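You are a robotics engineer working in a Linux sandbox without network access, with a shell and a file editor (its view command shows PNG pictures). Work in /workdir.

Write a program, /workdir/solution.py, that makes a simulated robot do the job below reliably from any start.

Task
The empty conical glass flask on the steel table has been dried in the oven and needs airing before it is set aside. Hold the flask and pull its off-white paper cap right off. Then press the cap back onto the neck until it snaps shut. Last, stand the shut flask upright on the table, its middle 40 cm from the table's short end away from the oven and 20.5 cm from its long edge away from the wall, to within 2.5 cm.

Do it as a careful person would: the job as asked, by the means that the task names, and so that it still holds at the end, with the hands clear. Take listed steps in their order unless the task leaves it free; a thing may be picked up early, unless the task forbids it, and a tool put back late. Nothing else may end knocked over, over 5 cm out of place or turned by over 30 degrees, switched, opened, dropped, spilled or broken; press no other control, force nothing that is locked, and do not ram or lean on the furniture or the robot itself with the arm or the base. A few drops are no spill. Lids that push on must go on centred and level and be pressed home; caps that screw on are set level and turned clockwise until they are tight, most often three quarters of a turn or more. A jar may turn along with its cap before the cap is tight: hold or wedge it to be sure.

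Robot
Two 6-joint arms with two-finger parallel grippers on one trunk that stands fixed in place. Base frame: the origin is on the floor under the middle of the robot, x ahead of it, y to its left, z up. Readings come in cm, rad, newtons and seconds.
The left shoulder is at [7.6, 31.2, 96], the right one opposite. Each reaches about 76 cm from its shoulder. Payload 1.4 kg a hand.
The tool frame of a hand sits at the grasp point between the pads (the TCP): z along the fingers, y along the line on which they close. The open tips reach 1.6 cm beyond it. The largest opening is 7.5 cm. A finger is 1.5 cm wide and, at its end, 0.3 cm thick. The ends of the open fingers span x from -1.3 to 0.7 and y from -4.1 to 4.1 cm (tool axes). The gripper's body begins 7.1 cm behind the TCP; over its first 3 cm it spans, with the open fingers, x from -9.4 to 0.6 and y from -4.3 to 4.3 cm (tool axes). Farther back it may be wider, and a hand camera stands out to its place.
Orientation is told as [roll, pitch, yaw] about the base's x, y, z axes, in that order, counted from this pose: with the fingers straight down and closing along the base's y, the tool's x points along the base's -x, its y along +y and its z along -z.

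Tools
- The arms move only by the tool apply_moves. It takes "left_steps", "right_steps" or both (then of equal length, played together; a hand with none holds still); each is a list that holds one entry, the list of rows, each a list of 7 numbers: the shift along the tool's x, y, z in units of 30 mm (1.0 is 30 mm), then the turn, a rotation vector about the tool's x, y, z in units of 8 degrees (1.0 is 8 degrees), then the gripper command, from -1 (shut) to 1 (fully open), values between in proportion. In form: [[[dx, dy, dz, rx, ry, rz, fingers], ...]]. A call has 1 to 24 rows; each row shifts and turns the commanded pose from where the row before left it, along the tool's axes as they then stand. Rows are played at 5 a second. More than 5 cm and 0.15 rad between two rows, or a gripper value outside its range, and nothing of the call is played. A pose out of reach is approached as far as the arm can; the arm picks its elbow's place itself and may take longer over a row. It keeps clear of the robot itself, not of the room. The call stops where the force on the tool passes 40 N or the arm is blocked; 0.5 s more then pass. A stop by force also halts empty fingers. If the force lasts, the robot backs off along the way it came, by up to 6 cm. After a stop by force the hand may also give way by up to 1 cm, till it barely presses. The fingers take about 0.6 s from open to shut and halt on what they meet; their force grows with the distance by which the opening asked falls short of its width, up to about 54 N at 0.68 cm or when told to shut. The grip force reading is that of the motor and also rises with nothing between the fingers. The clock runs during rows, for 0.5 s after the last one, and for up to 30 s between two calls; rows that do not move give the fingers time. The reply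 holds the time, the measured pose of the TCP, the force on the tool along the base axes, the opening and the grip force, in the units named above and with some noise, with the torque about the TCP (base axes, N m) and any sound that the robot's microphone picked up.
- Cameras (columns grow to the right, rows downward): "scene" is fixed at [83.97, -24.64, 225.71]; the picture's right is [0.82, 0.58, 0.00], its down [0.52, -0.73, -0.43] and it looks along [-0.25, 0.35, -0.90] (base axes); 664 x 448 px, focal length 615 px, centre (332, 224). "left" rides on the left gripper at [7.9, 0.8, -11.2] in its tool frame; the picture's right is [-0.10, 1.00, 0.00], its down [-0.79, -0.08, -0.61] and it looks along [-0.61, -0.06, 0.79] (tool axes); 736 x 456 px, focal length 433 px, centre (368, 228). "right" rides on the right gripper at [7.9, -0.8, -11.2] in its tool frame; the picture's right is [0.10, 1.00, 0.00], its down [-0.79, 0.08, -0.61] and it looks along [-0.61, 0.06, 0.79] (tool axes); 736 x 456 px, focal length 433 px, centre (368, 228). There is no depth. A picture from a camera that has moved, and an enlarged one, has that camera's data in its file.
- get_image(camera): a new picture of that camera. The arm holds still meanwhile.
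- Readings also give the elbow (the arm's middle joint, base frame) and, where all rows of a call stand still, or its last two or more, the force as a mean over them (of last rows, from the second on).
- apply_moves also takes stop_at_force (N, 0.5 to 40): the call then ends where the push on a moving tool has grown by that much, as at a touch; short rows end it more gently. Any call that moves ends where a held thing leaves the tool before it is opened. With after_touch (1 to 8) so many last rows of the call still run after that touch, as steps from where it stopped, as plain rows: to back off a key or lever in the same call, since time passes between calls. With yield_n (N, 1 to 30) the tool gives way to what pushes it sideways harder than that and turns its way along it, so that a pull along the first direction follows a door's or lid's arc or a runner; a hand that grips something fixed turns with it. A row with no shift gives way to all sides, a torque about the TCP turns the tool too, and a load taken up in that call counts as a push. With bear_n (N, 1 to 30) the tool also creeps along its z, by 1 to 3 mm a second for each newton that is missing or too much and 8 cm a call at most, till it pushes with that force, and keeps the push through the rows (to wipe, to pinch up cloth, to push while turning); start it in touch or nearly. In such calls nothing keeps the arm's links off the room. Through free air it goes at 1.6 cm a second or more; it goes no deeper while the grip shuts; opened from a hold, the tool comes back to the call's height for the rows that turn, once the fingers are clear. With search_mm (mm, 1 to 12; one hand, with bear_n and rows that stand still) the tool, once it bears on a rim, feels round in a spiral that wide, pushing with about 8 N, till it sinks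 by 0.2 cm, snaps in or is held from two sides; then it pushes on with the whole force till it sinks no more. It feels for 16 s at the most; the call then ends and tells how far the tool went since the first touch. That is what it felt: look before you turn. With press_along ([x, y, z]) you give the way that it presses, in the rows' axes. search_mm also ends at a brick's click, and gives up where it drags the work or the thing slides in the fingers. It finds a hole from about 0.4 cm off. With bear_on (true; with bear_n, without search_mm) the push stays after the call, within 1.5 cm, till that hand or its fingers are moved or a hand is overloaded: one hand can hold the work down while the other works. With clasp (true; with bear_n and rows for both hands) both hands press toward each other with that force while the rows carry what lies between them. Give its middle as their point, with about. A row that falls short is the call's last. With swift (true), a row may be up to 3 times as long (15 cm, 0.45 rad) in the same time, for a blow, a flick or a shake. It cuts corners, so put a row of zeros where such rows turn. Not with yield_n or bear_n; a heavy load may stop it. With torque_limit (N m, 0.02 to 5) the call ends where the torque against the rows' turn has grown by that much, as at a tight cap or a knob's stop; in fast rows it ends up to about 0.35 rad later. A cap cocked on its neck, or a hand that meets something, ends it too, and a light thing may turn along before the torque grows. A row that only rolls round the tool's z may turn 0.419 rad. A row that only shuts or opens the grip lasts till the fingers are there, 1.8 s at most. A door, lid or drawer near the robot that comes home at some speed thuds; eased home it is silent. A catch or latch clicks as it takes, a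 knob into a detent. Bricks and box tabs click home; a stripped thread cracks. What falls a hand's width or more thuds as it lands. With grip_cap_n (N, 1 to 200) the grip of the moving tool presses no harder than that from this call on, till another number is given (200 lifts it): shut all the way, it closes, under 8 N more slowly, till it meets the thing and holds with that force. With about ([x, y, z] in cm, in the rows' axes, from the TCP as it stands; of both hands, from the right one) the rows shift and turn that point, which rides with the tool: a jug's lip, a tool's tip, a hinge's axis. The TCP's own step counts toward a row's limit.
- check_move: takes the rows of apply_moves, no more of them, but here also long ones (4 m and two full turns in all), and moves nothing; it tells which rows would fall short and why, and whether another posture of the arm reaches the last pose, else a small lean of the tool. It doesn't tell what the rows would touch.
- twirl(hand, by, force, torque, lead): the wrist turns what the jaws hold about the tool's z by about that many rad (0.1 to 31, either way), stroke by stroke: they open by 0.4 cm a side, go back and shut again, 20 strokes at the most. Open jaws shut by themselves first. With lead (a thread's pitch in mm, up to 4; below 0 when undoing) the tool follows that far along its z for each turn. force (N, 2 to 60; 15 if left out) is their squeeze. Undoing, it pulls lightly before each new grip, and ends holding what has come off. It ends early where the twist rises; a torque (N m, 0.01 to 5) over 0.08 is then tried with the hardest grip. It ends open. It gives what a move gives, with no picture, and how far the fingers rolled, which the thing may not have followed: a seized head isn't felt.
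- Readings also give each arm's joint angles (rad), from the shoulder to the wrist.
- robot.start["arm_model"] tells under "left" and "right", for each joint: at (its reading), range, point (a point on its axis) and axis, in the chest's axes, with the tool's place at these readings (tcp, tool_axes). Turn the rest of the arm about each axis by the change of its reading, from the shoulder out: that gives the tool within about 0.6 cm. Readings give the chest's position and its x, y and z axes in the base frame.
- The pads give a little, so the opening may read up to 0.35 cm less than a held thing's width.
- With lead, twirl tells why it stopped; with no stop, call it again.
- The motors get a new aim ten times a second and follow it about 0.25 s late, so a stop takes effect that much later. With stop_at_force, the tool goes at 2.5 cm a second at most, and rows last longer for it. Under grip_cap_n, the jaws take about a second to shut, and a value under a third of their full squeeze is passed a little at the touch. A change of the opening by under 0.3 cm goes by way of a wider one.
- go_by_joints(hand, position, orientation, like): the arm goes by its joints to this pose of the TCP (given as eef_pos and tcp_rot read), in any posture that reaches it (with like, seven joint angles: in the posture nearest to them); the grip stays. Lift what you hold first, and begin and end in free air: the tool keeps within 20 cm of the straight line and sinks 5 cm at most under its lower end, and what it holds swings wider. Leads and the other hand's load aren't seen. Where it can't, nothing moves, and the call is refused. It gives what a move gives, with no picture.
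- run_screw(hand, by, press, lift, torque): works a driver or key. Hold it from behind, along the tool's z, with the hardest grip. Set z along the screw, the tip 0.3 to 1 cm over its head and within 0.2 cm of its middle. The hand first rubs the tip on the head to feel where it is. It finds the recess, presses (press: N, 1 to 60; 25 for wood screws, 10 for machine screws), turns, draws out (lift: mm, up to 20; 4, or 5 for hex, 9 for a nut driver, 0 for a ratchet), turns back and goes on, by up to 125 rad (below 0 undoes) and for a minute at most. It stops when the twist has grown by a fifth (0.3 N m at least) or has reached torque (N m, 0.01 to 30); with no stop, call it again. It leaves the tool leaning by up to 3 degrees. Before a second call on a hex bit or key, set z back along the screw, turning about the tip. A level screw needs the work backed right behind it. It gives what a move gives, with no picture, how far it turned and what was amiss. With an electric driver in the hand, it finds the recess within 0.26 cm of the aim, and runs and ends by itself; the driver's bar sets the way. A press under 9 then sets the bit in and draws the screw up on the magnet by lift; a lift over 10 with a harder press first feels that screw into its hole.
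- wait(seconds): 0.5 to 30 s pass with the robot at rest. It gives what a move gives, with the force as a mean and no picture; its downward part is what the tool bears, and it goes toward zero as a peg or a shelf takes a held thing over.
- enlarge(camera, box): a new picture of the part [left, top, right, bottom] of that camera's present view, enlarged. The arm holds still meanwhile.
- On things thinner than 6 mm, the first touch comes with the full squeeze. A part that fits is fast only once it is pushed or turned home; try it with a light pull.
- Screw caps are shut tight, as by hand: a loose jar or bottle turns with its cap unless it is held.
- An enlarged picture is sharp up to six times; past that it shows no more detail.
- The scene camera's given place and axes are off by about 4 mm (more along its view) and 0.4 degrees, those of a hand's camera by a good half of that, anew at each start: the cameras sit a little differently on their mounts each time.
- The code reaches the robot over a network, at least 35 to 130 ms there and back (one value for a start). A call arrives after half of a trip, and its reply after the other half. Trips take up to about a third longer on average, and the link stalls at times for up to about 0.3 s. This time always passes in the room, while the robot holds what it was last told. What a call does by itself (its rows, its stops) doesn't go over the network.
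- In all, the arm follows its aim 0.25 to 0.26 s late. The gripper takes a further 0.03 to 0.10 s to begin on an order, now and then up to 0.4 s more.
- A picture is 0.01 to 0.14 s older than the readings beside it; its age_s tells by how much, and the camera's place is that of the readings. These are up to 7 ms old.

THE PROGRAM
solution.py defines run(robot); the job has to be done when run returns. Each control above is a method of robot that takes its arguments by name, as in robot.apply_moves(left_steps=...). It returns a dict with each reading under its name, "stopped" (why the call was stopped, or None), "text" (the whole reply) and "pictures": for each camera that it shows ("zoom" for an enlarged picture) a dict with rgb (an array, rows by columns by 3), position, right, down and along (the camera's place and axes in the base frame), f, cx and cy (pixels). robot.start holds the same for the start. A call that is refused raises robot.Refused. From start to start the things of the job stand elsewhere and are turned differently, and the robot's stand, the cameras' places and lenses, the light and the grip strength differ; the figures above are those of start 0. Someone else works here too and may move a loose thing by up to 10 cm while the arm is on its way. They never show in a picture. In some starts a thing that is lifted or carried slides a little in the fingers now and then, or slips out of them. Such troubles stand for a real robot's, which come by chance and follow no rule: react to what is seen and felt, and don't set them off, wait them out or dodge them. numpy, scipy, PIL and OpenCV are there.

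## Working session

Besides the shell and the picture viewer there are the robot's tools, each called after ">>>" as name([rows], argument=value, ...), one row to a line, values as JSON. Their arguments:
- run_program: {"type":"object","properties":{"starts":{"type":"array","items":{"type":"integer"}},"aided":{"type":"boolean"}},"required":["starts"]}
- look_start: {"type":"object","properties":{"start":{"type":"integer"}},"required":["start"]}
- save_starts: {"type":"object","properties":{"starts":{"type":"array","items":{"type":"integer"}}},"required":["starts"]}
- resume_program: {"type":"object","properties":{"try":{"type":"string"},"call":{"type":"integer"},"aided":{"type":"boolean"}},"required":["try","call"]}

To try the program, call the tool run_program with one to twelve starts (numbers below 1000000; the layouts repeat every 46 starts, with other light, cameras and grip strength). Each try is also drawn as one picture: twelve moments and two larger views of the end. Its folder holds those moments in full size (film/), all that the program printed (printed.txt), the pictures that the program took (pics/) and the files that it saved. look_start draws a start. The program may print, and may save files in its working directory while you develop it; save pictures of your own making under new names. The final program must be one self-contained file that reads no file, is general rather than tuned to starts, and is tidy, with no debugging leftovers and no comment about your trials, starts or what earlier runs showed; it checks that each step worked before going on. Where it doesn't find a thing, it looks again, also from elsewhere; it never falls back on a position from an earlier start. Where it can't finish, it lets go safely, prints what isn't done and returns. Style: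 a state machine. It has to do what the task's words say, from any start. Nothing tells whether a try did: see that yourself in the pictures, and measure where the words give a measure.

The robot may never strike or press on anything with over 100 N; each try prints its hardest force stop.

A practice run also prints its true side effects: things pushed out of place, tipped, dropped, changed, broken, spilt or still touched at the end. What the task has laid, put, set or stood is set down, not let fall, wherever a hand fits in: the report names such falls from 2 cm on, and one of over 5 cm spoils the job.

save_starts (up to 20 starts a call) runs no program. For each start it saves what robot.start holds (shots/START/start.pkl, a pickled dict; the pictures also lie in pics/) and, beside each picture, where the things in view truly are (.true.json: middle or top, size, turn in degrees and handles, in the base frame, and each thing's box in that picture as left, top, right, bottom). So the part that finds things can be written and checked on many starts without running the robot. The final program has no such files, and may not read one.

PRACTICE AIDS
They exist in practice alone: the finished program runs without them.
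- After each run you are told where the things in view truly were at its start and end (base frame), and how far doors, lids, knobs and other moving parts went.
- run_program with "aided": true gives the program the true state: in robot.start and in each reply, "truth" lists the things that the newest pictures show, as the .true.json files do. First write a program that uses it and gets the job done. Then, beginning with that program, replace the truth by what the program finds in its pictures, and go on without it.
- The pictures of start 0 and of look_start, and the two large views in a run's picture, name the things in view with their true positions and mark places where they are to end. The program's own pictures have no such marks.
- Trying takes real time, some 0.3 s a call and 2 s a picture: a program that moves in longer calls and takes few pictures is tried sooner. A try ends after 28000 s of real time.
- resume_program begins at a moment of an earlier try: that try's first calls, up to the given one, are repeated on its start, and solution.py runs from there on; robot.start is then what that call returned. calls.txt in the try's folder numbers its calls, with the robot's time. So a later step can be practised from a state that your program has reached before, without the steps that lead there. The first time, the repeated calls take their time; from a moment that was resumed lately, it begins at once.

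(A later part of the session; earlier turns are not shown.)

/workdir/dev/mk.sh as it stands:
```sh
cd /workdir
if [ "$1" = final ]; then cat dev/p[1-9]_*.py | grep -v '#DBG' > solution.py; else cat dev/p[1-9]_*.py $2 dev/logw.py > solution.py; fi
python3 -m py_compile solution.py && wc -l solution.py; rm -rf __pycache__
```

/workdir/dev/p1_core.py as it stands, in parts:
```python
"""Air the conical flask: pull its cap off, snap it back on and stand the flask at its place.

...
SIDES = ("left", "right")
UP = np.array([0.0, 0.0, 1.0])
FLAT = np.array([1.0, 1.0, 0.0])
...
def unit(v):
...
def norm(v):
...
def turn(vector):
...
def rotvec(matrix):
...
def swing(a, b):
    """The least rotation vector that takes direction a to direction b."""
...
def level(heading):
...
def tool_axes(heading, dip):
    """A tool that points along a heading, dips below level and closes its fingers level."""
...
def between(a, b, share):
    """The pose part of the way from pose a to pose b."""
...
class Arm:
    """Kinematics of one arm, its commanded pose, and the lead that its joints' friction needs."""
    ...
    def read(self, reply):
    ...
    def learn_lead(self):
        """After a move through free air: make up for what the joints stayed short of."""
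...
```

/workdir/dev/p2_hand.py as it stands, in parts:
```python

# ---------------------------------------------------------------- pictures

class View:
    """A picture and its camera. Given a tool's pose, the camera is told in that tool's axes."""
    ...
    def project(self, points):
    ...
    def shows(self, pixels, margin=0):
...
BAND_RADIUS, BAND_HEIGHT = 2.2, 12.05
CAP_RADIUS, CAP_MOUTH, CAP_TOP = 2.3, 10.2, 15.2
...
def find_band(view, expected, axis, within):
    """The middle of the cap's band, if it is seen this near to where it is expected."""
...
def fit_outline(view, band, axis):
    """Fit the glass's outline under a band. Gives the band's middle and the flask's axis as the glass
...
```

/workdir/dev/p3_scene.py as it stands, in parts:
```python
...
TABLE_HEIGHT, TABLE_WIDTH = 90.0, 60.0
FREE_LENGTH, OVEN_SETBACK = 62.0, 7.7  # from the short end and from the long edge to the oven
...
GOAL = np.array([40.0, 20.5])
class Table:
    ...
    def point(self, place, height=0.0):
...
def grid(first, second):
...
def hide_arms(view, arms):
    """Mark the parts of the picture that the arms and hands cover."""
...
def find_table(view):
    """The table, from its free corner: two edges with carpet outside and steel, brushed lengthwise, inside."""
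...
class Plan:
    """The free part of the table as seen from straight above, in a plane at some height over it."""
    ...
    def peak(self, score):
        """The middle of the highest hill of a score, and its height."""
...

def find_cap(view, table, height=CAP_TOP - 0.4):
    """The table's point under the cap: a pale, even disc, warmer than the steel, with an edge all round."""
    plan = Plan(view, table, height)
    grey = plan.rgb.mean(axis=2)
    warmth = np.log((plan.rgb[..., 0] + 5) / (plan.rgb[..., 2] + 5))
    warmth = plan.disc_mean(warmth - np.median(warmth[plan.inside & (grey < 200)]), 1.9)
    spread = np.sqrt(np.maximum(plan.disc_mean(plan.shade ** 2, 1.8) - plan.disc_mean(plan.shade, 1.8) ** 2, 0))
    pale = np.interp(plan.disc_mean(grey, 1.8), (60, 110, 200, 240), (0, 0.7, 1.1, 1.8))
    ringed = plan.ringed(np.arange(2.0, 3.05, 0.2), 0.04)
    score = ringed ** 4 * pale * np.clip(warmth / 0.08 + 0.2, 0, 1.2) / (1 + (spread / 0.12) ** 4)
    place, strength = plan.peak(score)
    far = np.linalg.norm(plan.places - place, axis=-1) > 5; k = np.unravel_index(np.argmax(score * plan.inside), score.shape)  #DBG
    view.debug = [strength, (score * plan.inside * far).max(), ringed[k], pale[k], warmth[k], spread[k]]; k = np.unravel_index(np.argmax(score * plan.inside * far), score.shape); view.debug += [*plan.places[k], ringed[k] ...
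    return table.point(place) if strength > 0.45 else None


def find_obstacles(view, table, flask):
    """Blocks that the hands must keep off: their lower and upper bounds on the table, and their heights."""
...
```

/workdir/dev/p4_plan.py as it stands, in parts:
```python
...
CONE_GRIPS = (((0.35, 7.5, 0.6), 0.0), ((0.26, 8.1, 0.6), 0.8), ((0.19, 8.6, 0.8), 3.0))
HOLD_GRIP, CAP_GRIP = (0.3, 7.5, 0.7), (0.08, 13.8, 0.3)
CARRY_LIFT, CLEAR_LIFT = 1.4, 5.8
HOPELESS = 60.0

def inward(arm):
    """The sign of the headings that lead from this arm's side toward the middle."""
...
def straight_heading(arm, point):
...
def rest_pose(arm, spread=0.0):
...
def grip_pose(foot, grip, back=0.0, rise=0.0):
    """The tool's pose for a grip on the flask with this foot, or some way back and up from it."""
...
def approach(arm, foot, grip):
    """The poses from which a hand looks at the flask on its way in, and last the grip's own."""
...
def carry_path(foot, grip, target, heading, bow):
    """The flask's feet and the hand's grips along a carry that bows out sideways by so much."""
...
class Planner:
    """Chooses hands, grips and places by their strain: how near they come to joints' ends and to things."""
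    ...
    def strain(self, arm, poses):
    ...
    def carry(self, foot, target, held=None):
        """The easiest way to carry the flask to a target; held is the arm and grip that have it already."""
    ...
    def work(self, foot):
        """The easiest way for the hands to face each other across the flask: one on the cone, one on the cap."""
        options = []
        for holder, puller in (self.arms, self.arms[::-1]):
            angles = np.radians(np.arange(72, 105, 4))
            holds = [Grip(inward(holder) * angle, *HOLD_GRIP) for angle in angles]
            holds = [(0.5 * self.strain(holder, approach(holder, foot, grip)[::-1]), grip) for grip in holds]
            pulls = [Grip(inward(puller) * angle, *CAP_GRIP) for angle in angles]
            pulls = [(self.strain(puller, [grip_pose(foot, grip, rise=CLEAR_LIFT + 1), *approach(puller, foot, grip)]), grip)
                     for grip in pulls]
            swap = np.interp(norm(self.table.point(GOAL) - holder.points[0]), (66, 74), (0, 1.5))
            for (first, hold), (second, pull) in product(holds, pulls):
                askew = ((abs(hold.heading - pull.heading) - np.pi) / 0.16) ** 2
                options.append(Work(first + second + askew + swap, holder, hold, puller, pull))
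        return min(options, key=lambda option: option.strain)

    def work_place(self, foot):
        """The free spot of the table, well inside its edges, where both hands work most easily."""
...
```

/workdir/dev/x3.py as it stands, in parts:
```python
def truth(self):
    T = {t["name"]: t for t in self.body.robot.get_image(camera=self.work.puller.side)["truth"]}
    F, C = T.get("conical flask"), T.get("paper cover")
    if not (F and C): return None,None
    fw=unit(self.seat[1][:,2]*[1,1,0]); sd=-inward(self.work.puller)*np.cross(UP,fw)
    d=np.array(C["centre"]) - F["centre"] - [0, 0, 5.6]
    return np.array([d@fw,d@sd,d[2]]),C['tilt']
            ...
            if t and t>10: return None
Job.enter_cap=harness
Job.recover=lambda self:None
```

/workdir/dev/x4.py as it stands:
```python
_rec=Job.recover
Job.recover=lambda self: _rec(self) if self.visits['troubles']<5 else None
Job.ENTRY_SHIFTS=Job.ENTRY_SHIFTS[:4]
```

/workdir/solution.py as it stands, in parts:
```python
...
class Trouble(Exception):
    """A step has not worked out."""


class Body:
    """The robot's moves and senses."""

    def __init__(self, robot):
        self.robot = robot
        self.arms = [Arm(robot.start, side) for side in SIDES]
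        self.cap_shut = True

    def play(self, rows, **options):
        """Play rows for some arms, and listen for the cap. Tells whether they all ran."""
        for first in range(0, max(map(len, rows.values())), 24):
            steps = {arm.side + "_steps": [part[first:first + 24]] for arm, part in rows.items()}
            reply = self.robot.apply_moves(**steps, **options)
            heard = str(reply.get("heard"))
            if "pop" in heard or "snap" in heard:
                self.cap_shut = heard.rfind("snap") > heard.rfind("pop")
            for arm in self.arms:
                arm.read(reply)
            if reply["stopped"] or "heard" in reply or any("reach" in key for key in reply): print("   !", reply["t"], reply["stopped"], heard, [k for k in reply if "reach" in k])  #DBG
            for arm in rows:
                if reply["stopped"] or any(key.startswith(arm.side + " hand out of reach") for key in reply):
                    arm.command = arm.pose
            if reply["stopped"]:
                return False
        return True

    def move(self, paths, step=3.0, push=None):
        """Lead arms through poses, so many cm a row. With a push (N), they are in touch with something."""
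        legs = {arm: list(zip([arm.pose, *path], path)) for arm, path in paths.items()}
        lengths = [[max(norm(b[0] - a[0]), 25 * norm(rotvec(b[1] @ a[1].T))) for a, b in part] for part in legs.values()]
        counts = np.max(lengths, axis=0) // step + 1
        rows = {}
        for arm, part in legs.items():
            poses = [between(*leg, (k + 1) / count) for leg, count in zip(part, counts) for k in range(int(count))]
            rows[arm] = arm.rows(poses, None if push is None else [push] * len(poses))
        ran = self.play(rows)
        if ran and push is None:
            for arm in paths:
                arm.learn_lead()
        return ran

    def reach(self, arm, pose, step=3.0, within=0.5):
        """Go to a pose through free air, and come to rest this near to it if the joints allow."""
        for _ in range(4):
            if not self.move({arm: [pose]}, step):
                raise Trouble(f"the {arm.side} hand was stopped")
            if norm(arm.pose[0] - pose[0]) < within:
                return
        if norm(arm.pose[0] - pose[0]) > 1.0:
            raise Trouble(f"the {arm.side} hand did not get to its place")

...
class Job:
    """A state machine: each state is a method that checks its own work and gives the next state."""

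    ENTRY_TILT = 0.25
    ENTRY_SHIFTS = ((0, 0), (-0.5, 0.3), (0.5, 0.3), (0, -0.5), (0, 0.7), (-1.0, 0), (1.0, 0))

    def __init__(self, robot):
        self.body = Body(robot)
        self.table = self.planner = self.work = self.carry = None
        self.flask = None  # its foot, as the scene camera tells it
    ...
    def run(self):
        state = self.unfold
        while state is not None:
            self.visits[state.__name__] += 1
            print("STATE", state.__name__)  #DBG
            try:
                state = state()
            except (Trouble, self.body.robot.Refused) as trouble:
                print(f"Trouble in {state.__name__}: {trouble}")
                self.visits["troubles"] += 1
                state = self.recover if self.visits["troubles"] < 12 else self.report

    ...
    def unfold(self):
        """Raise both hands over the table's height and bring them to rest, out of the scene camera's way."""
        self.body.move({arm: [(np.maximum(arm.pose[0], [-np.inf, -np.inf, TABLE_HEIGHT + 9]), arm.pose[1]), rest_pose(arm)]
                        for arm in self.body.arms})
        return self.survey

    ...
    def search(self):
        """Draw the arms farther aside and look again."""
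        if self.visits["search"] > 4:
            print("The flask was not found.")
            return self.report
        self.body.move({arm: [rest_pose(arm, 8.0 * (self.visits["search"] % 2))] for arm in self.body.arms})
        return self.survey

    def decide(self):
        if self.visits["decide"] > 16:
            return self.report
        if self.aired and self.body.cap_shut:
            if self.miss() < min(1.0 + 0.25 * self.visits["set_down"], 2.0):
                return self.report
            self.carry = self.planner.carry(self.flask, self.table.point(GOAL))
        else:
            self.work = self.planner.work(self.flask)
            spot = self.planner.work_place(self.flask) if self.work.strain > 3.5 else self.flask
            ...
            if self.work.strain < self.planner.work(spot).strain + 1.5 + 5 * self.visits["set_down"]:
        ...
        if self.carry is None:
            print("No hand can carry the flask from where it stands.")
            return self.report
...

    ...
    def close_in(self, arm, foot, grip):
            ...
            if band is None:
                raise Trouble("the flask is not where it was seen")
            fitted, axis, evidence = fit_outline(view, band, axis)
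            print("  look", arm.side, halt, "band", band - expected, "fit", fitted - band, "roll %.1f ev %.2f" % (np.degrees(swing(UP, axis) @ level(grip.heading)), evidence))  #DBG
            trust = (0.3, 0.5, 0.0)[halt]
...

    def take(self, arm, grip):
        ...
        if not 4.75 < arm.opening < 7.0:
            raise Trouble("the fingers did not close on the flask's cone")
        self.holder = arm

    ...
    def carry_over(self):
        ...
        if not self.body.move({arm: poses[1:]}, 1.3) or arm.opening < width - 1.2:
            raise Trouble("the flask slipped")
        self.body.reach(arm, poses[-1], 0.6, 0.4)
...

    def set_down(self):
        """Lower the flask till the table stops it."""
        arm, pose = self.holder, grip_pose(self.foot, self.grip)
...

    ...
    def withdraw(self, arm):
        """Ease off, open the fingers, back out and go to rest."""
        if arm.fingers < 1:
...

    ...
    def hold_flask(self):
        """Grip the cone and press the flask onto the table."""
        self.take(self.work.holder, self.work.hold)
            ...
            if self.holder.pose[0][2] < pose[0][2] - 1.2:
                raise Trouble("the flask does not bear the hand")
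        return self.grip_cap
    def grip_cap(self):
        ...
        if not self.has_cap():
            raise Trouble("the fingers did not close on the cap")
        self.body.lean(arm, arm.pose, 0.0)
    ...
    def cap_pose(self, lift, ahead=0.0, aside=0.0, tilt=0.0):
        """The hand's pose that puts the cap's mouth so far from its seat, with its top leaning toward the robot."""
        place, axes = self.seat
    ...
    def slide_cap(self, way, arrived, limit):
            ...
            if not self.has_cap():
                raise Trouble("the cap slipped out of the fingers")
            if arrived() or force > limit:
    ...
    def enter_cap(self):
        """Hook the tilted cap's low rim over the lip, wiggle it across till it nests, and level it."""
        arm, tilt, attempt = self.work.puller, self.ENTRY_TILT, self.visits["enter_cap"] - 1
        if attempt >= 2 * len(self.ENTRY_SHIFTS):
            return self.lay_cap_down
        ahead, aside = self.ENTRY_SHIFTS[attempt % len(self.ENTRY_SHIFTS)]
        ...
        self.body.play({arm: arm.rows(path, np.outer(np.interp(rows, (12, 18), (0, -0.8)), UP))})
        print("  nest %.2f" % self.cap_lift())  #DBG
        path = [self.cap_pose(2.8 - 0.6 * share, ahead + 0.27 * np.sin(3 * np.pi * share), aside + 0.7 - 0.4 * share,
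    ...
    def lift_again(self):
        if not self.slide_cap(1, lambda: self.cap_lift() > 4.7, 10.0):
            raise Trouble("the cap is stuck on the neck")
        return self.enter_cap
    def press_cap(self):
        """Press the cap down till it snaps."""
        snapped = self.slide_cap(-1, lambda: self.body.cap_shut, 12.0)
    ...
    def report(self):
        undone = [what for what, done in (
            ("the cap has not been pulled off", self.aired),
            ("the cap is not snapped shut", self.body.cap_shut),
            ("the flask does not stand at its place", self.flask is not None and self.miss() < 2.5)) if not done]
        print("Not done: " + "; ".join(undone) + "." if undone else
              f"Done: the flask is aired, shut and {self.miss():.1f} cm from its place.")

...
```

View /workdir/dev/m1.png

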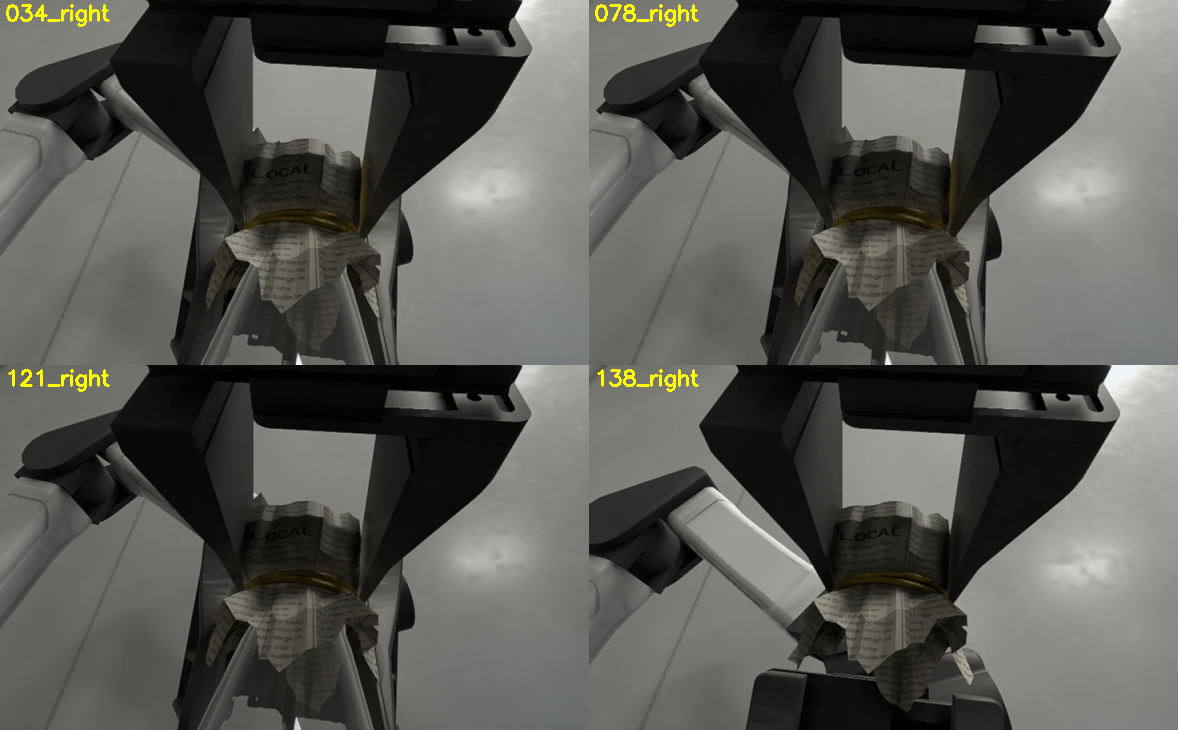

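```bash
cd /workdir && cp dev/p5_job.py dev/old_p5b.txt && python3 - <<'E'
import re
p='dev/p4_plan.py'; s=open(p).read()
s=s.replace('''HOLD_GRIP, CAP_GRIP = (0.3, 7.5, 0.7), (0.08, 13.8, 0.3)
CARRY_LIFT, CLEAR_LIFT = 1.4, 5.8
''','''HOLD_GRIP, CAP_GRIP = (0.3, 7.5, 0.8), (0.08, 14.0, 0.5)
CARRY_LIFT, AIRING_LIFT, AIRING_BACK = 1.4, 8.5, 6.0
''')
s=s.replace('''            pulls = [(self.strain(puller, [grip_pose(foot, grip, rise=CLEAR_LIFT + 1), *approach(puller, foot, grip)]), grip)
                     for grip in pulls]''','''            pulls = [(self.strain(puller, [grip_pose(foot, grip, rise=6.8), *approach(puller, foot, grip)]), grip)
                     for grip in pulls]''')
s+='''
    def cap_place(self, arm, foot):
        """The pose, with the fingers down, in which this arm lays the cap on a free spot of the table."""
        spots = self.table.point(grid(np.arange(10.0, 53.0, 4.0), np.arange(10.0, 51.0, 4.0)).reshape(-1, 2))
        poses = [(spot + (CAP_RADIUS + 0.2) * UP, tool_axes(straight_heading(arm, spot), np.pi / 2))
                 for spot in spots if norm(spot - foot) > 17]
        return min(poses, key=lambda pose: self.strain(arm, [pose, (pose[0] + 18.0 * UP, pose[1])]))
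'''
open(p,'w').write(s)

p='dev/p3_scene.py'; s=open(p).read()
s=s.replace('''def find_cap(view, table, height=CAP_TOP - 0.4):
    """The table's point under the cap: a pale, even disc, warmer than the steel, with an edge all round."""
    plan = Plan(view, table, height)''','''def find_cap(view, table, near=None):
    """The table's point under the cap: a pale, even disc, warmer than the steel, with an edge all round.
    Near a point where the cap is known to be, a fainter disc will do."""
    plan = Plan(view, table, CAP_TOP - 0.4)''')
s=s.replace('''    place, strength = plan.peak(score)
    far =''','''    if near is not None:
        score *= 3.0 * (np.linalg.norm(plan.places - table.place(near), axis=-1) < 9)
    place, strength = plan.peak(score)
    far =''')
open(p,'w').write(s)
E
cat > dev/p5_job.py <<'E'

# ---------------------------------------------------------------- moving and looking

class Trouble(Exception):
    """A step has not worked out."""


class Body:
    """The robot's moves and senses."""

    def __init__(self, robot):
        self.robot = robot
        self.arms = [Arm(robot.start, side) for side in SIDES]
        self.cap_shut = True

    def take_in(self, reply):
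        """Note a reply's readings, and listen for the cap: it pops open and snaps shut."""
        heard = str(reply.get("heard"))
        if "pop" in heard or "snap" in heard:
            self.cap_shut = heard.rfind("snap") > heard.rfind("pop")
        for arm in self.arms:
            arm.read(reply)
        if reply["stopped"] or "heard" in reply or any("reach" in key for key in reply): print("   !", reply["t"], reply["stopped"], heard, [k for k in reply if "reach" in k])  #DBG

    def play(self, rows, **options):
        """Play rows for some arms. Tells whether they all ran."""
        for first in range(0, max(map(len, rows.values())), 24):
            steps = {arm.side + "_steps": [part[first:first + 24]] for arm, part in rows.items()}
            reply = self.robot.apply_moves(**steps, **options)
            self.take_in(reply)
            for arm in rows:
                if reply["stopped"] or any(key.startswith(arm.side + " hand out of reach") for key in reply):
                    arm.command = arm.pose
            if reply["stopped"]:
                return False
        return True

    def move(self, paths, step=3.0, push=None):
        """Lead arms through poses, so many cm a row. With a push (N), they are in touch with something."""
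        legs = {arm: list(zip([arm.pose, *path], path)) for arm, path in paths.items()}
        lengths = [[max(norm(b[0] - a[0]), 25 * norm(rotvec(b[1] @ a[1].T))) for a, b in part] for part in legs.values()]
        counts = np.max(lengths, axis=0) // step + 1
        rows = {}
        for arm, part in legs.items():
            poses = [between(*leg, (k + 1) / count) for leg, count in zip(part, counts) for k in range(int(count))]
            rows[arm] = arm.rows(poses, None if push is None else [push] * len(poses))
        ran = self.play(rows)
        if ran and push is None:
            for arm in paths:
                arm.learn_lead()
        return ran

    def reach(self, arm, pose, step=3.0, within=0.5):
        """Go to a pose through free air, and come to rest this near to it if the joints allow."""
        lead = arm.sag
        for _ in range(4):
            if not self.move({arm: [pose]}, step):
                raise Trouble(f"the {arm.side} hand was stopped")
            if norm(arm.pose[0] - pose[0]) < within:
                return
        if norm(arm.pose[0] - pose[0]) > 1.0:
            arm.sag = lead
            raise Trouble(f"the {arm.side} hand did not get to its place")

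    def lean(self, arm, pose, force):
        """Hold a pose and push downward with this force."""
        self.move({arm: [pose, pose]}, 0.5, -force * UP)

    def fingers(self, arm, value, force=30):
        arm.fingers = value
        self.play({arm: [[0, 0, 0, 0, 0, 0, value]]}, grip_cap_n=force)

    def wait(self, seconds):
        self.take_in(self.robot.wait(seconds=seconds))

    def scene(self):
        view = View(self.robot.get_image(camera="scene")["pictures"]["scene"])
        hide_arms(view, self.arms)
        return view

    def hand_view(self, arm, tool=None):
        return View(self.robot.get_image(camera=arm.side)["pictures"][arm.side], tool)


# ---------------------------------------------------------------- the job

class Job:
    """A state machine: each state is a method that checks its own work and gives the next state."""

    PATIENCE = 14  # troubles
    CLEAR_LIFT, HOVER_LIFT, NEST_LIFT, ENTERED_LIFT = 4.7, 5.3, 3.95, 2.5  # of the cap over its seat
    ENTRY_TILT = 0.25
    ENTRY_SHIFTS = ((-0.1, 0.0), (-0.6, 0.3), (0.5, 0.3), (-0.1, -0.5), (-0.1, 0.7), (-1.1, 0.0), (1.0, 0.0))

    def __init__(self, robot):
        self.body = Body(robot)
        self.table = self.planner = self.work = self.carry = None
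        self.flask = self.hint = None  # its foot as the scene camera tells it, and roughly as a hand's camera does
        self.holder = self.foot = self.grip = None  # the arm that has the flask, and its foot as that arm tells it
        self.seat = self.anchor = None  # with the cap home: the pulling hand's pose and the holding hand's place
        self.aired = False
        self.visits = Counter()

    def run(self):
        state = self.unfold
        while state is not None:
            self.visits[state.__name__] += 1
            print("STATE", state.__name__)  #DBG
            try:
                state = state()
            except (Trouble, self.body.robot.Refused) as trouble:
                print(f"Trouble in {state.__name__}: {trouble}")
                self.visits["troubles"] += 1
                state = self.recover if self.visits["troubles"] < self.PATIENCE + 4 else self.report

    # ---- finding out what is next

    def unfold(self):
        """Raise both hands over the table's height and bring them to rest, out of the scene camera's way."""
        lowest = [-np.inf, -np.inf, TABLE_HEIGHT + 9]
        self.body.move({arm: [(np.maximum(arm.pose[0], lowest), arm.pose[1]), rest_pose(arm)] for arm in self.body.arms})
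        return self.survey

    def survey(self):
        view, hint, self.hint = self.body.scene(), self.hint, None
        self.table = self.table or find_table(view)
        seen = self.table and find_cap(view, self.table, hint)
        self.flask = hint if seen is None else seen
        if self.flask is None:
            return self.search
        self.planner = Planner(self.body.arms, self.table, find_obstacles(view, self.table, self.flask))
        print("flask", self.flask, self.table.place(self.flask))  #DBG
        return self.decide

    def search(self):
        """Move the arms, so that they hide other parts of the table, and look with the hands' cameras as well."""
        if self.visits["search"] > 10:
            print("The flask was not found." if self.table else "The table was not found.")
            return self.report
        spread = (0.0, 8.0, 4.0)[self.visits["search"] % 3]
        self.body.move({arm: [rest_pose(arm, spread)] for arm in self.body.arms})
        if self.table:
            middle = self.table.point((FREE_LENGTH / 2, TABLE_WIDTH / 2), BAND_HEIGHT)
            bands = [find_band(self.body.hand_view(arm), middle, UP, 36.0) for arm in self.body.arms]
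            print("search", bands)  #DBG
            bands = [band for band in bands if band is not None and abs(band[2] - middle[2]) < 6]
            if bands:
                self.hint = self.table.point(self.table.place(np.mean(bands, axis=0)))
        return self.survey

    def decide(self):
        if self.visits["decide"] > 18:
            return self.report
        if self.aired and self.body.cap_shut:
            if self.miss() < min(1.0 + 0.25 * self.visits["set_down"], 2.0):
                return self.report
            self.carry = self.planner.carry(self.flask, self.table.point(GOAL))
        else:
            self.work = self.planner.work(self.flask)
            spot = self.planner.work_place(self.flask) if self.work.strain > 3.5 else self.flask
            print("work", self.work.strain, self.work.holder.side, np.degrees([self.work.hold.heading, self.work.pull.heading, self.work.hold.dip]), spot)  #DBG
            if self.work.strain < min(self.planner.work(spot).strain + 1.5 + 5 * self.visits["set_down"], HOPELESS):
                return self.hold_flask
            self.carry = self.planner.carry(self.flask, spot)
        if self.carry is None:
            print("No hand can carry the flask from where it stands.")
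            return self.report
        return self.pick_up

    def miss(self):
        return norm(self.table.place(self.flask) - GOAL)

    def aim(self, arm, grip):
        """Bring an open hand up to the flask, aiming anew by its camera at each halt.
        Gives the flask's foot and the grip as that arm's readings tell them."""
        foot = self.flask
        for halt, (step, within, leeway) in enumerate(((3.0, 1.0, 5.0), (1.5, 0.4, 3.5), (1.2, 0.25, 3.0))):
            self.body.reach(arm, approach(arm, foot, grip)[halt], step, within)
            if halt == 1 and self.holder is None:
                seen = find_cap(self.body.scene(), self.table)
                if seen is not None and norm(seen - self.flask) > 1.5:
                    raise Trouble("the flask has moved")
            expected, axis = foot + BAND_HEIGHT * UP, turn(level(grip.heading) * grip.roll) @ UP
            view = self.body.hand_view(arm)
            band = find_band(view, expected, axis, leeway)
            if band is None:
                raise Trouble("the flask is not where it was seen")
            fitted, axis, evidence = fit_outline(view, band, axis)
            print("  look", arm.side, halt, "band", band - expected, "fit", fitted - band, "roll %.1f ev %.2f" % (np.degrees(swing(UP, axis) @ level(grip.heading)), evidence))  #DBG
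            trust = (0.3, 0.5, 0.0)[halt]  # in the distance along the line of sight
            if evidence > 0.3 and view.shows(view.project(foot + 4.0 * UP)):
                band, trust = fitted, (0.6, 0.9, 0.6)[halt]
                grip = grip._replace(roll=np.clip(swing(UP, axis) @ level(grip.heading), -0.16, 0.16))
            sight = unit(band - view.place)
            foot = foot + (band - expected) - (1 - trust) * sight * ((band - expected) @ sight)
        self.body.reach(arm, grip_pose(foot, grip, 4.0), 1.0, 0.3)
        return foot, grip

    def take(self, arm, grip):
        self.foot, self.grip = self.aim(arm, grip)
        self.body.reach(arm, grip_pose(self.foot, self.grip), 1.0, 0.15)
        self.body.fingers(arm, -1, 28)
        print("  took", arm.side, arm.opening, self.foot, np.degrees(self.grip.roll))  #DBG
        self.holder = arm
        if not self.has_flask():
            raise Trouble("the fingers did not close on the flask's cone")

    def has_flask(self):
        return self.holder is not None and self.holder.fingers < 0 and 4.75 < self.holder.opening < 7.0

    # ---- carrying the flask

    def pick_up(self):
        self.take(self.carry.arm, self.carry.grip)
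        return self.carry_over

    def carry_over(self):
        arm, lead = self.holder, self.holder.sag
        target = self.carry.target + (self.foot - self.flask)
        path = carry_path(self.foot, self.grip, target, self.carry.heading, self.carry.bow)
        poses = [grip_pose(*step, rise=CARRY_LIFT) for step in path]
        print("  carry", self.carry.strain, target, np.degrees([self.grip.heading, self.carry.heading, self.grip.dip]), self.carry.bow)  #DBG
        self.body.reach(arm, poses[0], 0.6, 0.4)
        if not (self.has_flask() and self.body.move({arm: poses[1:]}, 1.3) and self.has_flask()):
            raise Trouble("the flask slipped")
        self.body.reach(arm, poses[-1], 0.6, 0.4)
        print("  carried", arm.opening, arm.pose[0], arm.q, arm.sag - lead)  #DBG
        (self.foot, self.grip), arm.sag = path[-1], lead
        return self.set_down

    def set_down(self):
        """Lower the flask till the table stops it."""
        arm, pose = self.holder, grip_pose(self.foot, self.grip)
        for force in (0.0, 1.5, 3.0, 4.5, 6.0):
            if not self.has_flask():
                raise Trouble("the flask slipped")
            before = arm.pose[0][2]
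            self.body.lean(arm, pose, force)
            print("  down", force, arm.pose[0] - pose[0], arm.force[2])  #DBG
            if force > 2 and before - arm.pose[0][2] < 0.2:
                break
        return self.let_go

    def let_go(self):
        self.withdraw(self.holder)
        self.holder = None
        return self.survey

    def withdraw(self, arm):
        """Ease off, open the fingers, back out and go to rest."""
        if arm.fingers < 1:
            self.body.lean(arm, arm.pose, 0.0)
            self.body.fingers(arm, 1)
        place, axes = arm.pose
        if norm(place - rest_pose(arm)[0]) > 10 and axes[2, 2] > -0.9:
            back = -unit(axes[:, 2] * FLAT)
            unbend = turn(0.4 * (straight_heading(arm, place) - np.arctan2(axes[1, 2], axes[0, 2])) * UP)
            clear = place + 12.0 * (unbend @ back) + max(2.0, TABLE_HEIGHT + 14 - place[2]) * UP
            self.body.move({arm: [(place + 5.5 * back + 0.5 * UP, axes), (clear, unbend @ axes)]}, 1.4)
        self.body.move({arm: [rest_pose(arm)]})

    # ---- taking the cap off and putting it back

    def hold_flask(self):
        """Grip the cone and press the flask onto the table."""
        self.take(self.work.holder, self.work.hold)
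        pose = self.holder.pose
        for force in (3.0, 8.0):
            self.body.lean(self.holder, pose, force)
            if self.holder.pose[0][2] < pose[0][2] - 1.2:
                raise Trouble("the flask does not bear the hand")
        return self.grip_cap

    def grip_cap(self):
        arm = self.work.puller
        foot, grip = self.aim(arm, self.work.pull)
        lead, anchor = arm.sag, self.holder.pose[0]
        self.body.reach(arm, grip_pose(foot, grip), 1.0, 0.15)
        print("  nudge %.2f" % norm(self.holder.pose[0] - anchor))  #DBG
        if norm(self.holder.pose[0] - anchor) > 0.12:  # the fingertips have met the other hand
            arm.sag = lead
            self.body.reach(arm, grip_pose(foot, grip, 0.6), 1.0, 0.15)
        self.body.fingers(arm, -1, 40)
        print("  cap", arm.opening, foot, np.degrees(grip.roll), arm.pose[0] - grip_pose(foot, grip)[0], arm.q)  #DBG
        self.body.lean(arm, arm.pose, 0.0)
        self.seat, self.anchor = arm.pose, self.holder.pose[0]
        self.probe("seat")  #DBG
        if not self.has_cap():
            raise Trouble("the fingers did not close on the cap")
        return self.press_cap if self.aired else self.pull_cap

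    def has_cap(self):
        return self.seat is not None and abs(self.work.puller.opening - 2 * CAP_RADIUS) < 0.7

    def cap_lift(self):
        return (self.work.puller.pose[0] - self.cap_pose(0.0)[0])[2]

    def cap_pose(self, lift, ahead=0.0, aside=0.0, tilt=0.0):
        """The hand's pose that puts the cap's mouth so far from its seat, with its top leaning toward the robot."""
        place, axes = self.seat
        forward, way = unit(axes[:, 2] * FLAT), -inward(self.work.puller)
        mouth = (CAP_MOUTH - self.work.pull.height) * UP + self.work.pull.short * forward
        roll = turn(axes[:, 2] * tilt * way)
        shift = lift * UP + ahead * forward + aside * way * np.cross(UP, forward)
        return place + (self.holder.pose[0] - self.anchor) + mouth + shift - roll @ mouth, roll @ axes

    def slide_cap(self, way, arrived, limit):
        """Work the cap up or down the neck in short steps. Where it sticks, rock it and push harder, up to a limit (N)."""
        force = 0.0
        for _ in range(30):
            if not (self.has_cap() and self.has_flask()):
                raise Trouble(f"the {'flask' if self.has_cap() else 'cap'} slipped out of the fingers")
            if arrived() or force > limit:
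                break
            lift, rock = self.cap_lift(), float(force > 2)
            path = [self.cap_pose(lift + way * step, 0.25 * rock * sway, 0.0, 0.04 * rock * sway)
                    for step, sway in ((0.4, 1), (0.7, -1), (1.0, 0))]
            self.body.move({self.work.puller: path}, 0.8, way * force * UP)
            print("  slide", way, force, "%.2f" % self.cap_lift())  #DBG
            force = 0.0 if way * (self.cap_lift() - lift) > 0.4 else force + 1.5
        return arrived()

    def pull_cap(self):
        """Pull the cap till it is clear of the neck."""
        if not self.slide_cap(1, lambda: self.cap_lift() > self.CLEAR_LIFT, 10.0):
            raise Trouble("the cap is stuck on the neck")
        self.body.cap_shut = False
        return self.enter_cap if self.aired else self.air_flask

    def air_flask(self):
        """Hold the cap away from the open neck for a moment."""
        self.body.reach(self.work.puller, self.cap_pose(self.HOVER_LIFT + 1.5), 0.8, 1.0)
        self.body.reach(self.work.puller, self.cap_pose(AIRING_LIFT, -AIRING_BACK), 1.0)
        self.body.wait(2.0)
        self.aired = True
        self.probe("aired")  #DBG
        self.body.reach(self.work.puller, self.cap_pose(self.HOVER_LIFT + 1.5), 1.0, 1.0)
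        return self.enter_cap

    def enter_cap(self):
        """Hook the tilted cap's low rim over the lip, wiggle it across till it nests, and level it."""
        arm, tilt, attempt = self.work.puller, self.ENTRY_TILT, self.visits["enter_cap"] - 1
        if not self.has_cap():
            raise Trouble("the cap slipped out of the fingers")
        if attempt >= 2 * len(self.ENTRY_SHIFTS):
            return self.lay_cap_down
        ahead, aside = self.ENTRY_SHIFTS[attempt % len(self.ENTRY_SHIFTS)]
        self.body.reach(arm, self.cap_pose(self.HOVER_LIFT, ahead), 0.8, 0.25)
        self.probe("hover")  #DBG
        self.body.reach(arm, self.cap_pose(self.HOVER_LIFT, ahead, aside - 0.9, tilt), 0.8, 0.25)
        rows = np.arange(24)
        lifts = np.interp(rows, (0, 3, 12, 18, 23), (5.0, 4.0, 3.7, 3.0, 2.8))
        wiggles = 0.45 * np.sin((rows - 7) * np.pi / 4) * np.interp(rows, (6, 7, 17, 23), (0, 1, 1, 0.4))
        slides = np.interp(rows, (0, 3, 14, 23), (-0.9, -0.8, 0.6, 0.7))
        path = [self.cap_pose(*place, tilt) for place in zip(lifts, ahead + wiggles, aside + slides)]
        self.body.play({arm: arm.rows(path, np.outer(np.interp(rows, (12, 18), (0, -0.8)), UP))})
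        print("  nest %.2f" % self.cap_lift())  #DBG
        if self.cap_lift() > self.NEST_LIFT or not self.has_cap():
            return self.pull_cap
        path = [self.cap_pose(2.8 - 0.6 * share, ahead + 0.27 * np.sin(3 * np.pi * share), aside + 0.7 - 0.4 * share,
                              tilt * (1 - share)) for share in np.linspace(0, 1, 12)]
        self.body.play({arm: arm.rows(path, [-0.8 * UP] * len(path))})
        self.probe("level")  #DBG
        if not self.slide_cap(-1, lambda: self.cap_lift() < self.ENTERED_LIFT, 1.5):
            return self.pull_cap
        self.seat = (self.seat[0] + (arm.pose[0] - self.cap_pose(0.0)[0]) * FLAT, self.seat[1])
        return self.press_cap

    def press_cap(self):
        """Press the cap down till it snaps."""
        snapped = self.slide_cap(-1, lambda: self.body.cap_shut, 12.0)
        self.probe("pressed")  #DBG
        return self.release_cap if snapped else self.pull_cap

    def release_cap(self):
        """Let go of the cap. If it stays shut and the other hand's grip is as it was, that hand carries the flask on."""
        width, self.seat = self.holder.opening, None
        self.withdraw(self.work.puller)
        if not self.body.cap_shut or abs(self.holder.opening - width) > 0.25:
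            return self.let_go
        self.body.lean(self.holder, self.holder.pose, 0.0)
        self.carry = self.planner.carry(self.flask, self.table.point(GOAL), (self.holder, self.grip))
        return self.carry_over if self.carry and self.carry.strain < 4 else self.let_go

    # ---- when things go wrong

    def recover(self):
        """Go on with the cap if it is in the hand and off its seat; else free both hands and take a new look."""
        patient = self.visits["troubles"] < self.PATIENCE
        if self.has_cap() and self.cap_lift() > self.ENTERED_LIFT and not self.visits["lay_cap_down"]:
            return self.pull_cap if patient and self.has_flask() else self.lay_cap_down
        for arm in sorted(self.body.arms, key=lambda arm: arm is self.holder):
            self.withdraw(arm)
        self.holder = self.seat = None
        return self.survey if patient and not self.visits["lay_cap_down"] else self.report

    def lay_cap_down(self):
        """Give up on the cap: let go of the flask, and lay the cap on the table."""
        arm = self.work.puller
        self.body.move({arm: [self.cap_pose(AIRING_LIFT), self.cap_pose(AIRING_LIFT, -AIRING_BACK)]}, 1.0)
        self.withdraw(self.holder)
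        place, axes = self.planner.cap_place(arm, self.flask)
        self.body.reach(arm, (place + 18.0 * UP, axes), 2.0, 1.0)
        self.body.reach(arm, (place + 2.5 * UP, axes), 1.5)
        self.body.lean(arm, (place, axes), 2.0)
        self.body.fingers(arm, 1)
        self.body.move({arm: [(place + 18.0 * UP, axes)]}, 1.5)
        return self.recover

    def report(self):
        undone = [what for what, done in (
            ("the cap has not been pulled off", self.aired),
            ("the cap is not snapped shut", self.body.cap_shut),
            ("the flask does not stand at its place", self.flask is not None and self.miss() < 2.5)) if not done]
        print("Not done: " + "; ".join(undone) + "." if undone else
              f"Done: the flask is aired, shut and {self.miss():.1f} cm from its place.")

    def probe(self, tag):  #DBG
        arm = self.work.puller; R = self.body.robot.get_image(camera=arm.side)  #DBG
        band = find_band(View(R["pictures"][arm.side], arm.pose), np.array([2.0, 0, 0.5]), self.seat[1].T @ UP, 3)  #DBG
        T = {t["name"]: t for t in R.get("truth", [])}; F, C = T.get("conical flask"), T.get("paper cover")  #DBG
        print("  ", tag, "read", arm.pose[0] - self.cap_pose(0)[0], "band", band, *(("true", np.array(C["centre"]) - F["centre"] - [0, 0, 5.6], C["tilt"], F["tilt"], F["centre"]) if F and C else ()))  #DBG


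def run(robot):
    np.set_printoptions(precision=2, suppress=True, linewidth=200)  #DBG
    Job(robot).run()
E
sh dev/mk.sh dev
```

```text
1064 solution.py
```

>>> run_program(starts=[12,5,29,35,3,2,7,10,11,15,16,17], aided=true)

```text
start 12: the program ran to its end; ended at 98 s after 71 calls; force stops 0; side effects: none; picture: runs/023_start12/film.png
truly, at the start (base frame, cm): conical flask middle [51.9, 7.8, 97.1], turned 75.0 degrees; prep table top top [90.0, 12.4, 90.0], turned 0.0 degrees; sample box lid middle [68.8, 30.0, 94.1], turned -180.0 degrees; paper cover middle [51.9, 7.8, 102.7], turned 75.0 degrees; sample box middle [68.8, 30.0, 92.3], turned -180.0 degrees; petri dish middle [40.0, 0.0, 90.7], turned -180.0 degrees; oven flex middle [88.3, 42.7, 104.2]
truly, at the end (base frame, cm): conical flask middle [68.6, 2.0, 97.1], turned 145.0 degrees; prep table top top [90.0, 12.4, 90.0], turned 0.0 degrees; petri dish middle [40.0, 0.0, 90.7], turned -180.0 degrees; sample box lid middle [68.8, 30.0, 94.1], turned -180.0 degrees; sample box middle [68.8, 30.0, 92.3], turned -180.0 degrees

start 5: the program ran to its end; ended at 102 s after 70 calls; force stops 0; side effects: none; picture: runs/023_start5/film.png
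truly, at the start (base frame, cm): conical flask middle [55.1, 2.5, 97.1], turned -90.0 degrees; prep table top top [90.0, 12.4, 90.0], turned 0.0 degrees; sample box lid middle [60.8, 30.0, 94.1], turned -180.0 degrees; sample box middle [60.8, 30.0, 92.3], turned -180.0 degrees; paper cover middle [55.1, 2.5, 102.7], turned -90.0 degrees; petri dish middle [40.0, 0.0, 90.7], turned -180.0 degrees; oven flex middle [88.3, 42.7, 104.2]
truly, at the end (base frame, cm): conical flask middle [69.4, 2.9, 97.1], turned -159.0 degrees; prep table top top [90.0, 12.4, 90.0], turned 0.0 degrees; sample box lid middle [60.8, 30.0, 94.1], turned -180.0 degrees; sample box middle [60.8, 30.0, 92.3], turned -180.0 degrees; petri dish middle [40.0, 0.0, 90.7], turned -180.0 degrees

start 29: the program ran to its end; ended at 163 s after 114 calls; force stops 0; side effects: none; picture: runs/023_start29/film.png
truly, at the start (base frame, cm): conical flask middle [75.6, -4.5, 97.1], turned -72.0 degrees; prep table top top [82.4, -20.0, 90.0], turned -90.0 degrees; petri dish middle [70.0, 30.0, 90.7], turned 90.0 degrees
truly, at the end (base frame, cm): conical flask middle [73.3, 0.5, 97.1], turned -68.0 degrees; prep table top top [82.4, -20.0, 90.0], turned -90.0 degrees; lab oven door middle [64.1, -47.3, 125.5], turned to 0.0 degrees (shut 0.0, open 110.0); petri dish middle [70.0, 30.0, 90.7], turned 90.0 degrees
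truly, parts that move: lab oven door turns from 0 (shut) to 110 (open) degrees: 0 at the start, 0 to 0 on the way, 0 at the end

start 35: the program ran to its end; ended at 102 s after 71 calls; force stops 0; side effects: none; picture: runs/023_start35/film.png
truly, at the start (base frame, cm): conical flask middle [43.5, 20.5, 97.1], turned 173.0 degrees; prep table top top [90.0, 22.4, 90.0], turned 0.0 degrees; paper cover middle [43.5, 20.5, 102.7], turned 173.0 degrees; petri dish middle [40.0, 10.0, 90.7], turned -180.0 degrees; sample box lid middle [65.0, 46.9, 94.1], turned 180.0 degrees; sample box middle [65.0, 46.9, 92.3], turned -180.0 degrees
truly, at the end (base frame, cm): conical flask middle [69.1, 12.6, 97.1], turned -135.0 degrees; prep table top top [90.0, 22.4, 90.0], turned 0.0 degrees; petri dish middle [40.0, 10.0, 90.7], turned -180.0 degrees; sample box lid middle [65.0, 46.9, 94.1], turned 180.0 degrees; sample box middle [65.0, 46.9, 92.3], turned -180.0 degrees; paper cover middle [69.1, 12.6, 102.7], turned -137.0 degrees

start 3: the program ran to its end; ended at 99 s after 74 calls; force stops 0; side effects: none; picture: runs/023_start3/film.png
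truly, at the start (base frame, cm): conical flask middle [54.2, 2.7, 97.1], turned 78.0 degrees; prep table top top [90.0, 12.4, 90.0], turned 0.0 degrees; sample box lid middle [61.4, 30.0, 94.1], turned -180.0 degrees; sample box middle [61.4, 30.0, 92.3], turned -180.0 degrees; paper cover middle [54.2, 2.7, 102.7], turned 78.0 degrees; petri dish middle [40.0, 0.0, 90.7], turned -180.0 degrees; oven flex middle [88.3, 42.7, 104.2]
truly, at the end (base frame, cm): conical flask middle [69.4, 3.3, 97.1], turned 10.0 degrees; prep table top top [90.0, 12.4, 90.0], turned 0.0 degrees; sample box lid middle [61.4, 30.0, 94.1], turned -180.0 degrees; sample box middle [61.4, 30.0, 92.3], turned -180.0 degrees; petri dish middle [40.0, 0.0, 90.7], turned -180.0 degrees

start 2: the program ran to its end; ended at 166 s after 121 calls; force stops 0; side effects: none; picture: runs/023_start2/film.png
truly, at the start (base frame, cm): conical flask middle [57.9, -3.4, 97.1], turned -107.0 degrees; prep table top top [77.4, -25.0, 90.0], turned -90.0 degrees; petri dish middle [65.0, 25.0, 90.7], turned 90.0 degrees; paper cover middle [57.9, -3.4, 102.7], turned -107.0 degrees
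truly, at the end (base frame, cm): conical flask middle [68.0, -5.0, 97.1], turned -170.0 degrees; prep table top top [77.4, -25.0, 90.0], turned -90.0 degrees; lab oven door middle [59.1, -52.3, 125.5], turned to 0.0 degrees (shut 0.0, open 110.0); petri dish middle [65.0, 25.0, 90.7], turned 90.0 degrees; paper cover middle [68.0, -5.0, 102.7], turned -170.0 degrees
truly, parts that move: lab oven door turns from 0 (shut) to 110 (open) degrees: 0 at the start, 0 to 0 on the way, 0 at the end

start 7: the program ran to its end; ended at 95 s after 68 calls; force stops 0; side effects: none; picture: runs/023_start7/film.png
truly, at the start (base frame, cm): conical flask middle [57.2, -0.3, 97.1], turned -143.0 degrees; prep table top top [77.4, -35.0, 90.0], turned -90.0 degrees; petri dish middle [65.0, 15.0, 90.7], turned 90.0 degrees; paper cover middle [57.2, -0.3, 102.7], turned -143.0 degrees
truly, at the end (base frame, cm): conical flask middle [68.9, -14.8, 97.1], turned 157.0 degrees; prep table top top [77.4, -35.0, 90.0], turned -90.0 degrees; paper cover middle [68.9, -14.8, 102.7], turned 157.0 degrees; petri dish middle [65.0, 15.0, 90.7], turned 90.0 degrees; lab oven door middle [59.1, -62.3, 125.5], turned to 0.0 degrees (shut 0.0, open 110.0)
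truly, parts that move: lab oven door turns from 0 (shut) to 110 (open) degrees: 0 at the start, 0 to 0 on the way, 0 at the end

start 10: the program ran to its end; ended at 161 s after 111 calls; force stops 0; side effects: none; picture: runs/023_start10/film.png
truly, at the start (base frame, cm): conical flask middle [70.4, 8.6, 97.1], turned 100.0 degrees; prep table top top [77.4, -25.0, 90.0], turned -90.0 degrees; petri dish middle [65.0, 25.0, 90.7], turned 90.0 degrees; paper cover middle [70.4, 8.6, 102.7], turned 100.0 degrees
truly, at the end (base frame, cm): conical flask middle [68.3, -4.5, 97.1], turned 45.0 degrees; prep table top top [77.4, -25.0, 90.0], turned -90.0 degrees; lab oven door middle [59.1, -52.3, 125.5], turned to 0.0 degrees (shut 0.0, open 110.0); petri dish middle [65.0, 25.0, 90.7], turned 90.0 degrees; paper cover middle [68.3, -4.5, 102.7], turned 55.0 degrees
truly, parts that move: lab oven door turns from 0 (shut) to 110 (open) degrees: 0 at the start, 0 to 0 on the way, 0 at the end

start 11: the program ran to its end; ended at 98 s after 72 calls; force stops 0; side effects: none; picture: runs/023_start11/film.png
truly, at the start (base frame, cm): conical flask middle [54.5, -2.6, 97.1], turned -131.0 degrees; prep table top top [90.0, 12.4, 90.0], turned 0.0 degrees; sample box lid middle [65.0, 19.3, 94.1], turned -180.0 degrees; sample box middle [65.0, 19.3, 92.3], turned -180.0 degrees; petri dish middle [40.0, 0.0, 90.7], turned -180.0 degrees; paper cover middle [54.5, -2.6, 102.7], turned -131.0 degrees; oven flex middle [88.3, 42.7, 104.2]
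truly, at the end (base frame, cm): conical flask middle [69.1, 3.8, 97.1], turned 165.0 degrees; prep table top top [90.0, 12.4, 90.0], turned 0.0 degrees; petri dish middle [40.0, 0.0, 90.7], turned -180.0 degrees; sample box lid middle [65.0, 19.3, 94.1], turned -180.0 degrees; sample box middle [65.0, 19.3, 92.3], turned -180.0 degrees

start 15: the program ran to its end; ended at 133 s after 97 calls; force stops 0; side effects: none; picture: runs/023_start15/film.png
truly, at the start (base frame, cm): conical flask middle [59.7, 8.3, 97.1], turned 112.0 degrees; prep table top top [90.0, 22.4, 90.0], turned 0.0 degrees; petri dish middle [40.0, 10.0, 90.7], turned -180.0 degrees; sample box lid middle [65.0, 36.9, 94.1], turned -180.0 degrees; sample box middle [65.0, 36.9, 92.3], turned -180.0 degrees
truly, at the end (base frame, cm): conical flask middle [70.3, 13.6, 97.1], turned -178.0 degrees; prep table top top [90.0, 22.4, 90.0], turned 0.0 degrees; petri dish middle [40.0, 10.0, 90.7], turned -180.0 degrees; sample box lid middle [65.0, 36.9, 94.1], turned -180.0 degrees; sample box middle [65.0, 36.9, 92.3], turned -180.0 degrees; paper cover middle [70.3, 13.6, 102.7], turned -177.0 degrees

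start 16: the program ran to its end; ended at 285 s after 225 calls; force stops 1, the hardest at 40 N; side effects: none; picture: runs/023_start16/film.png
truly, at the start (base frame, cm): conical flask middle [69.9, -10.6, 97.1], turned -88.0 degrees; prep table top top [77.4, -25.0, 90.0], turned -90.0 degrees; petri dish middle [65.0, 25.0, 90.7], turned 90.0 degrees; paper cover middle [69.9, -10.6, 102.7], turned -88.0 degrees; lab oven heat dial middle [57.4, -68.0, 97.2], turned to -0.0 degrees (shut 0.0, open 270.0)
truly, at the end (base frame, cm): conical flask middle [68.9, -4.3, 97.1], turned 26.0 degrees; prep table top top [77.4, -25.0, 90.0], turned -90.0 degrees; lab oven door middle [59.1, -52.3, 125.5], turned to -0.0 degrees (shut 0.0, open 110.0); petri dish middle [65.0, 25.0, 90.7], turned 90.0 degrees
truly, parts that move: lab oven heat dial turns from 0 (shut) to 270 (open) degrees: -0 at the start, -0 to -0 on the way, -0 at the end; lab oven door turns from 0 (shut) to 110 (open) degrees: 0 at the start, 0 to 0 on the way, -0 at the end

start 17: the program ran to its end; ended at 129 s after 94 calls; force stops 0; side effects: none; picture: runs/023_start17/film.png
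truly, at the start (base frame, cm): conical flask middle [62.1, -1.1, 97.1], turned 163.0 degrees; prep table top top [90.0, 22.4, 90.0], turned 0.0 degrees; paper cover middle [62.1, -1.1, 102.7], turned 163.0 degrees; petri dish middle [40.0, 10.0, 90.7], turned -180.0 degrees
truly, at the end (base frame, cm): conical flask middle [69.3, 12.6, 97.1], turned -111.0 degrees; prep table top top [90.0, 22.4, 90.0], turned 0.0 degrees; petri dish middle [40.0, 10.0, 90.7], turned -180.0 degrees; sample box lid middle [65.0, 30.2, 94.1], turned -180.0 degrees; sample box middle [65.0, 30.2, 92.3], turned -180.0 degrees; paper cover middle [69.3, 12.6, 102.7], turned -113.0 degrees
```

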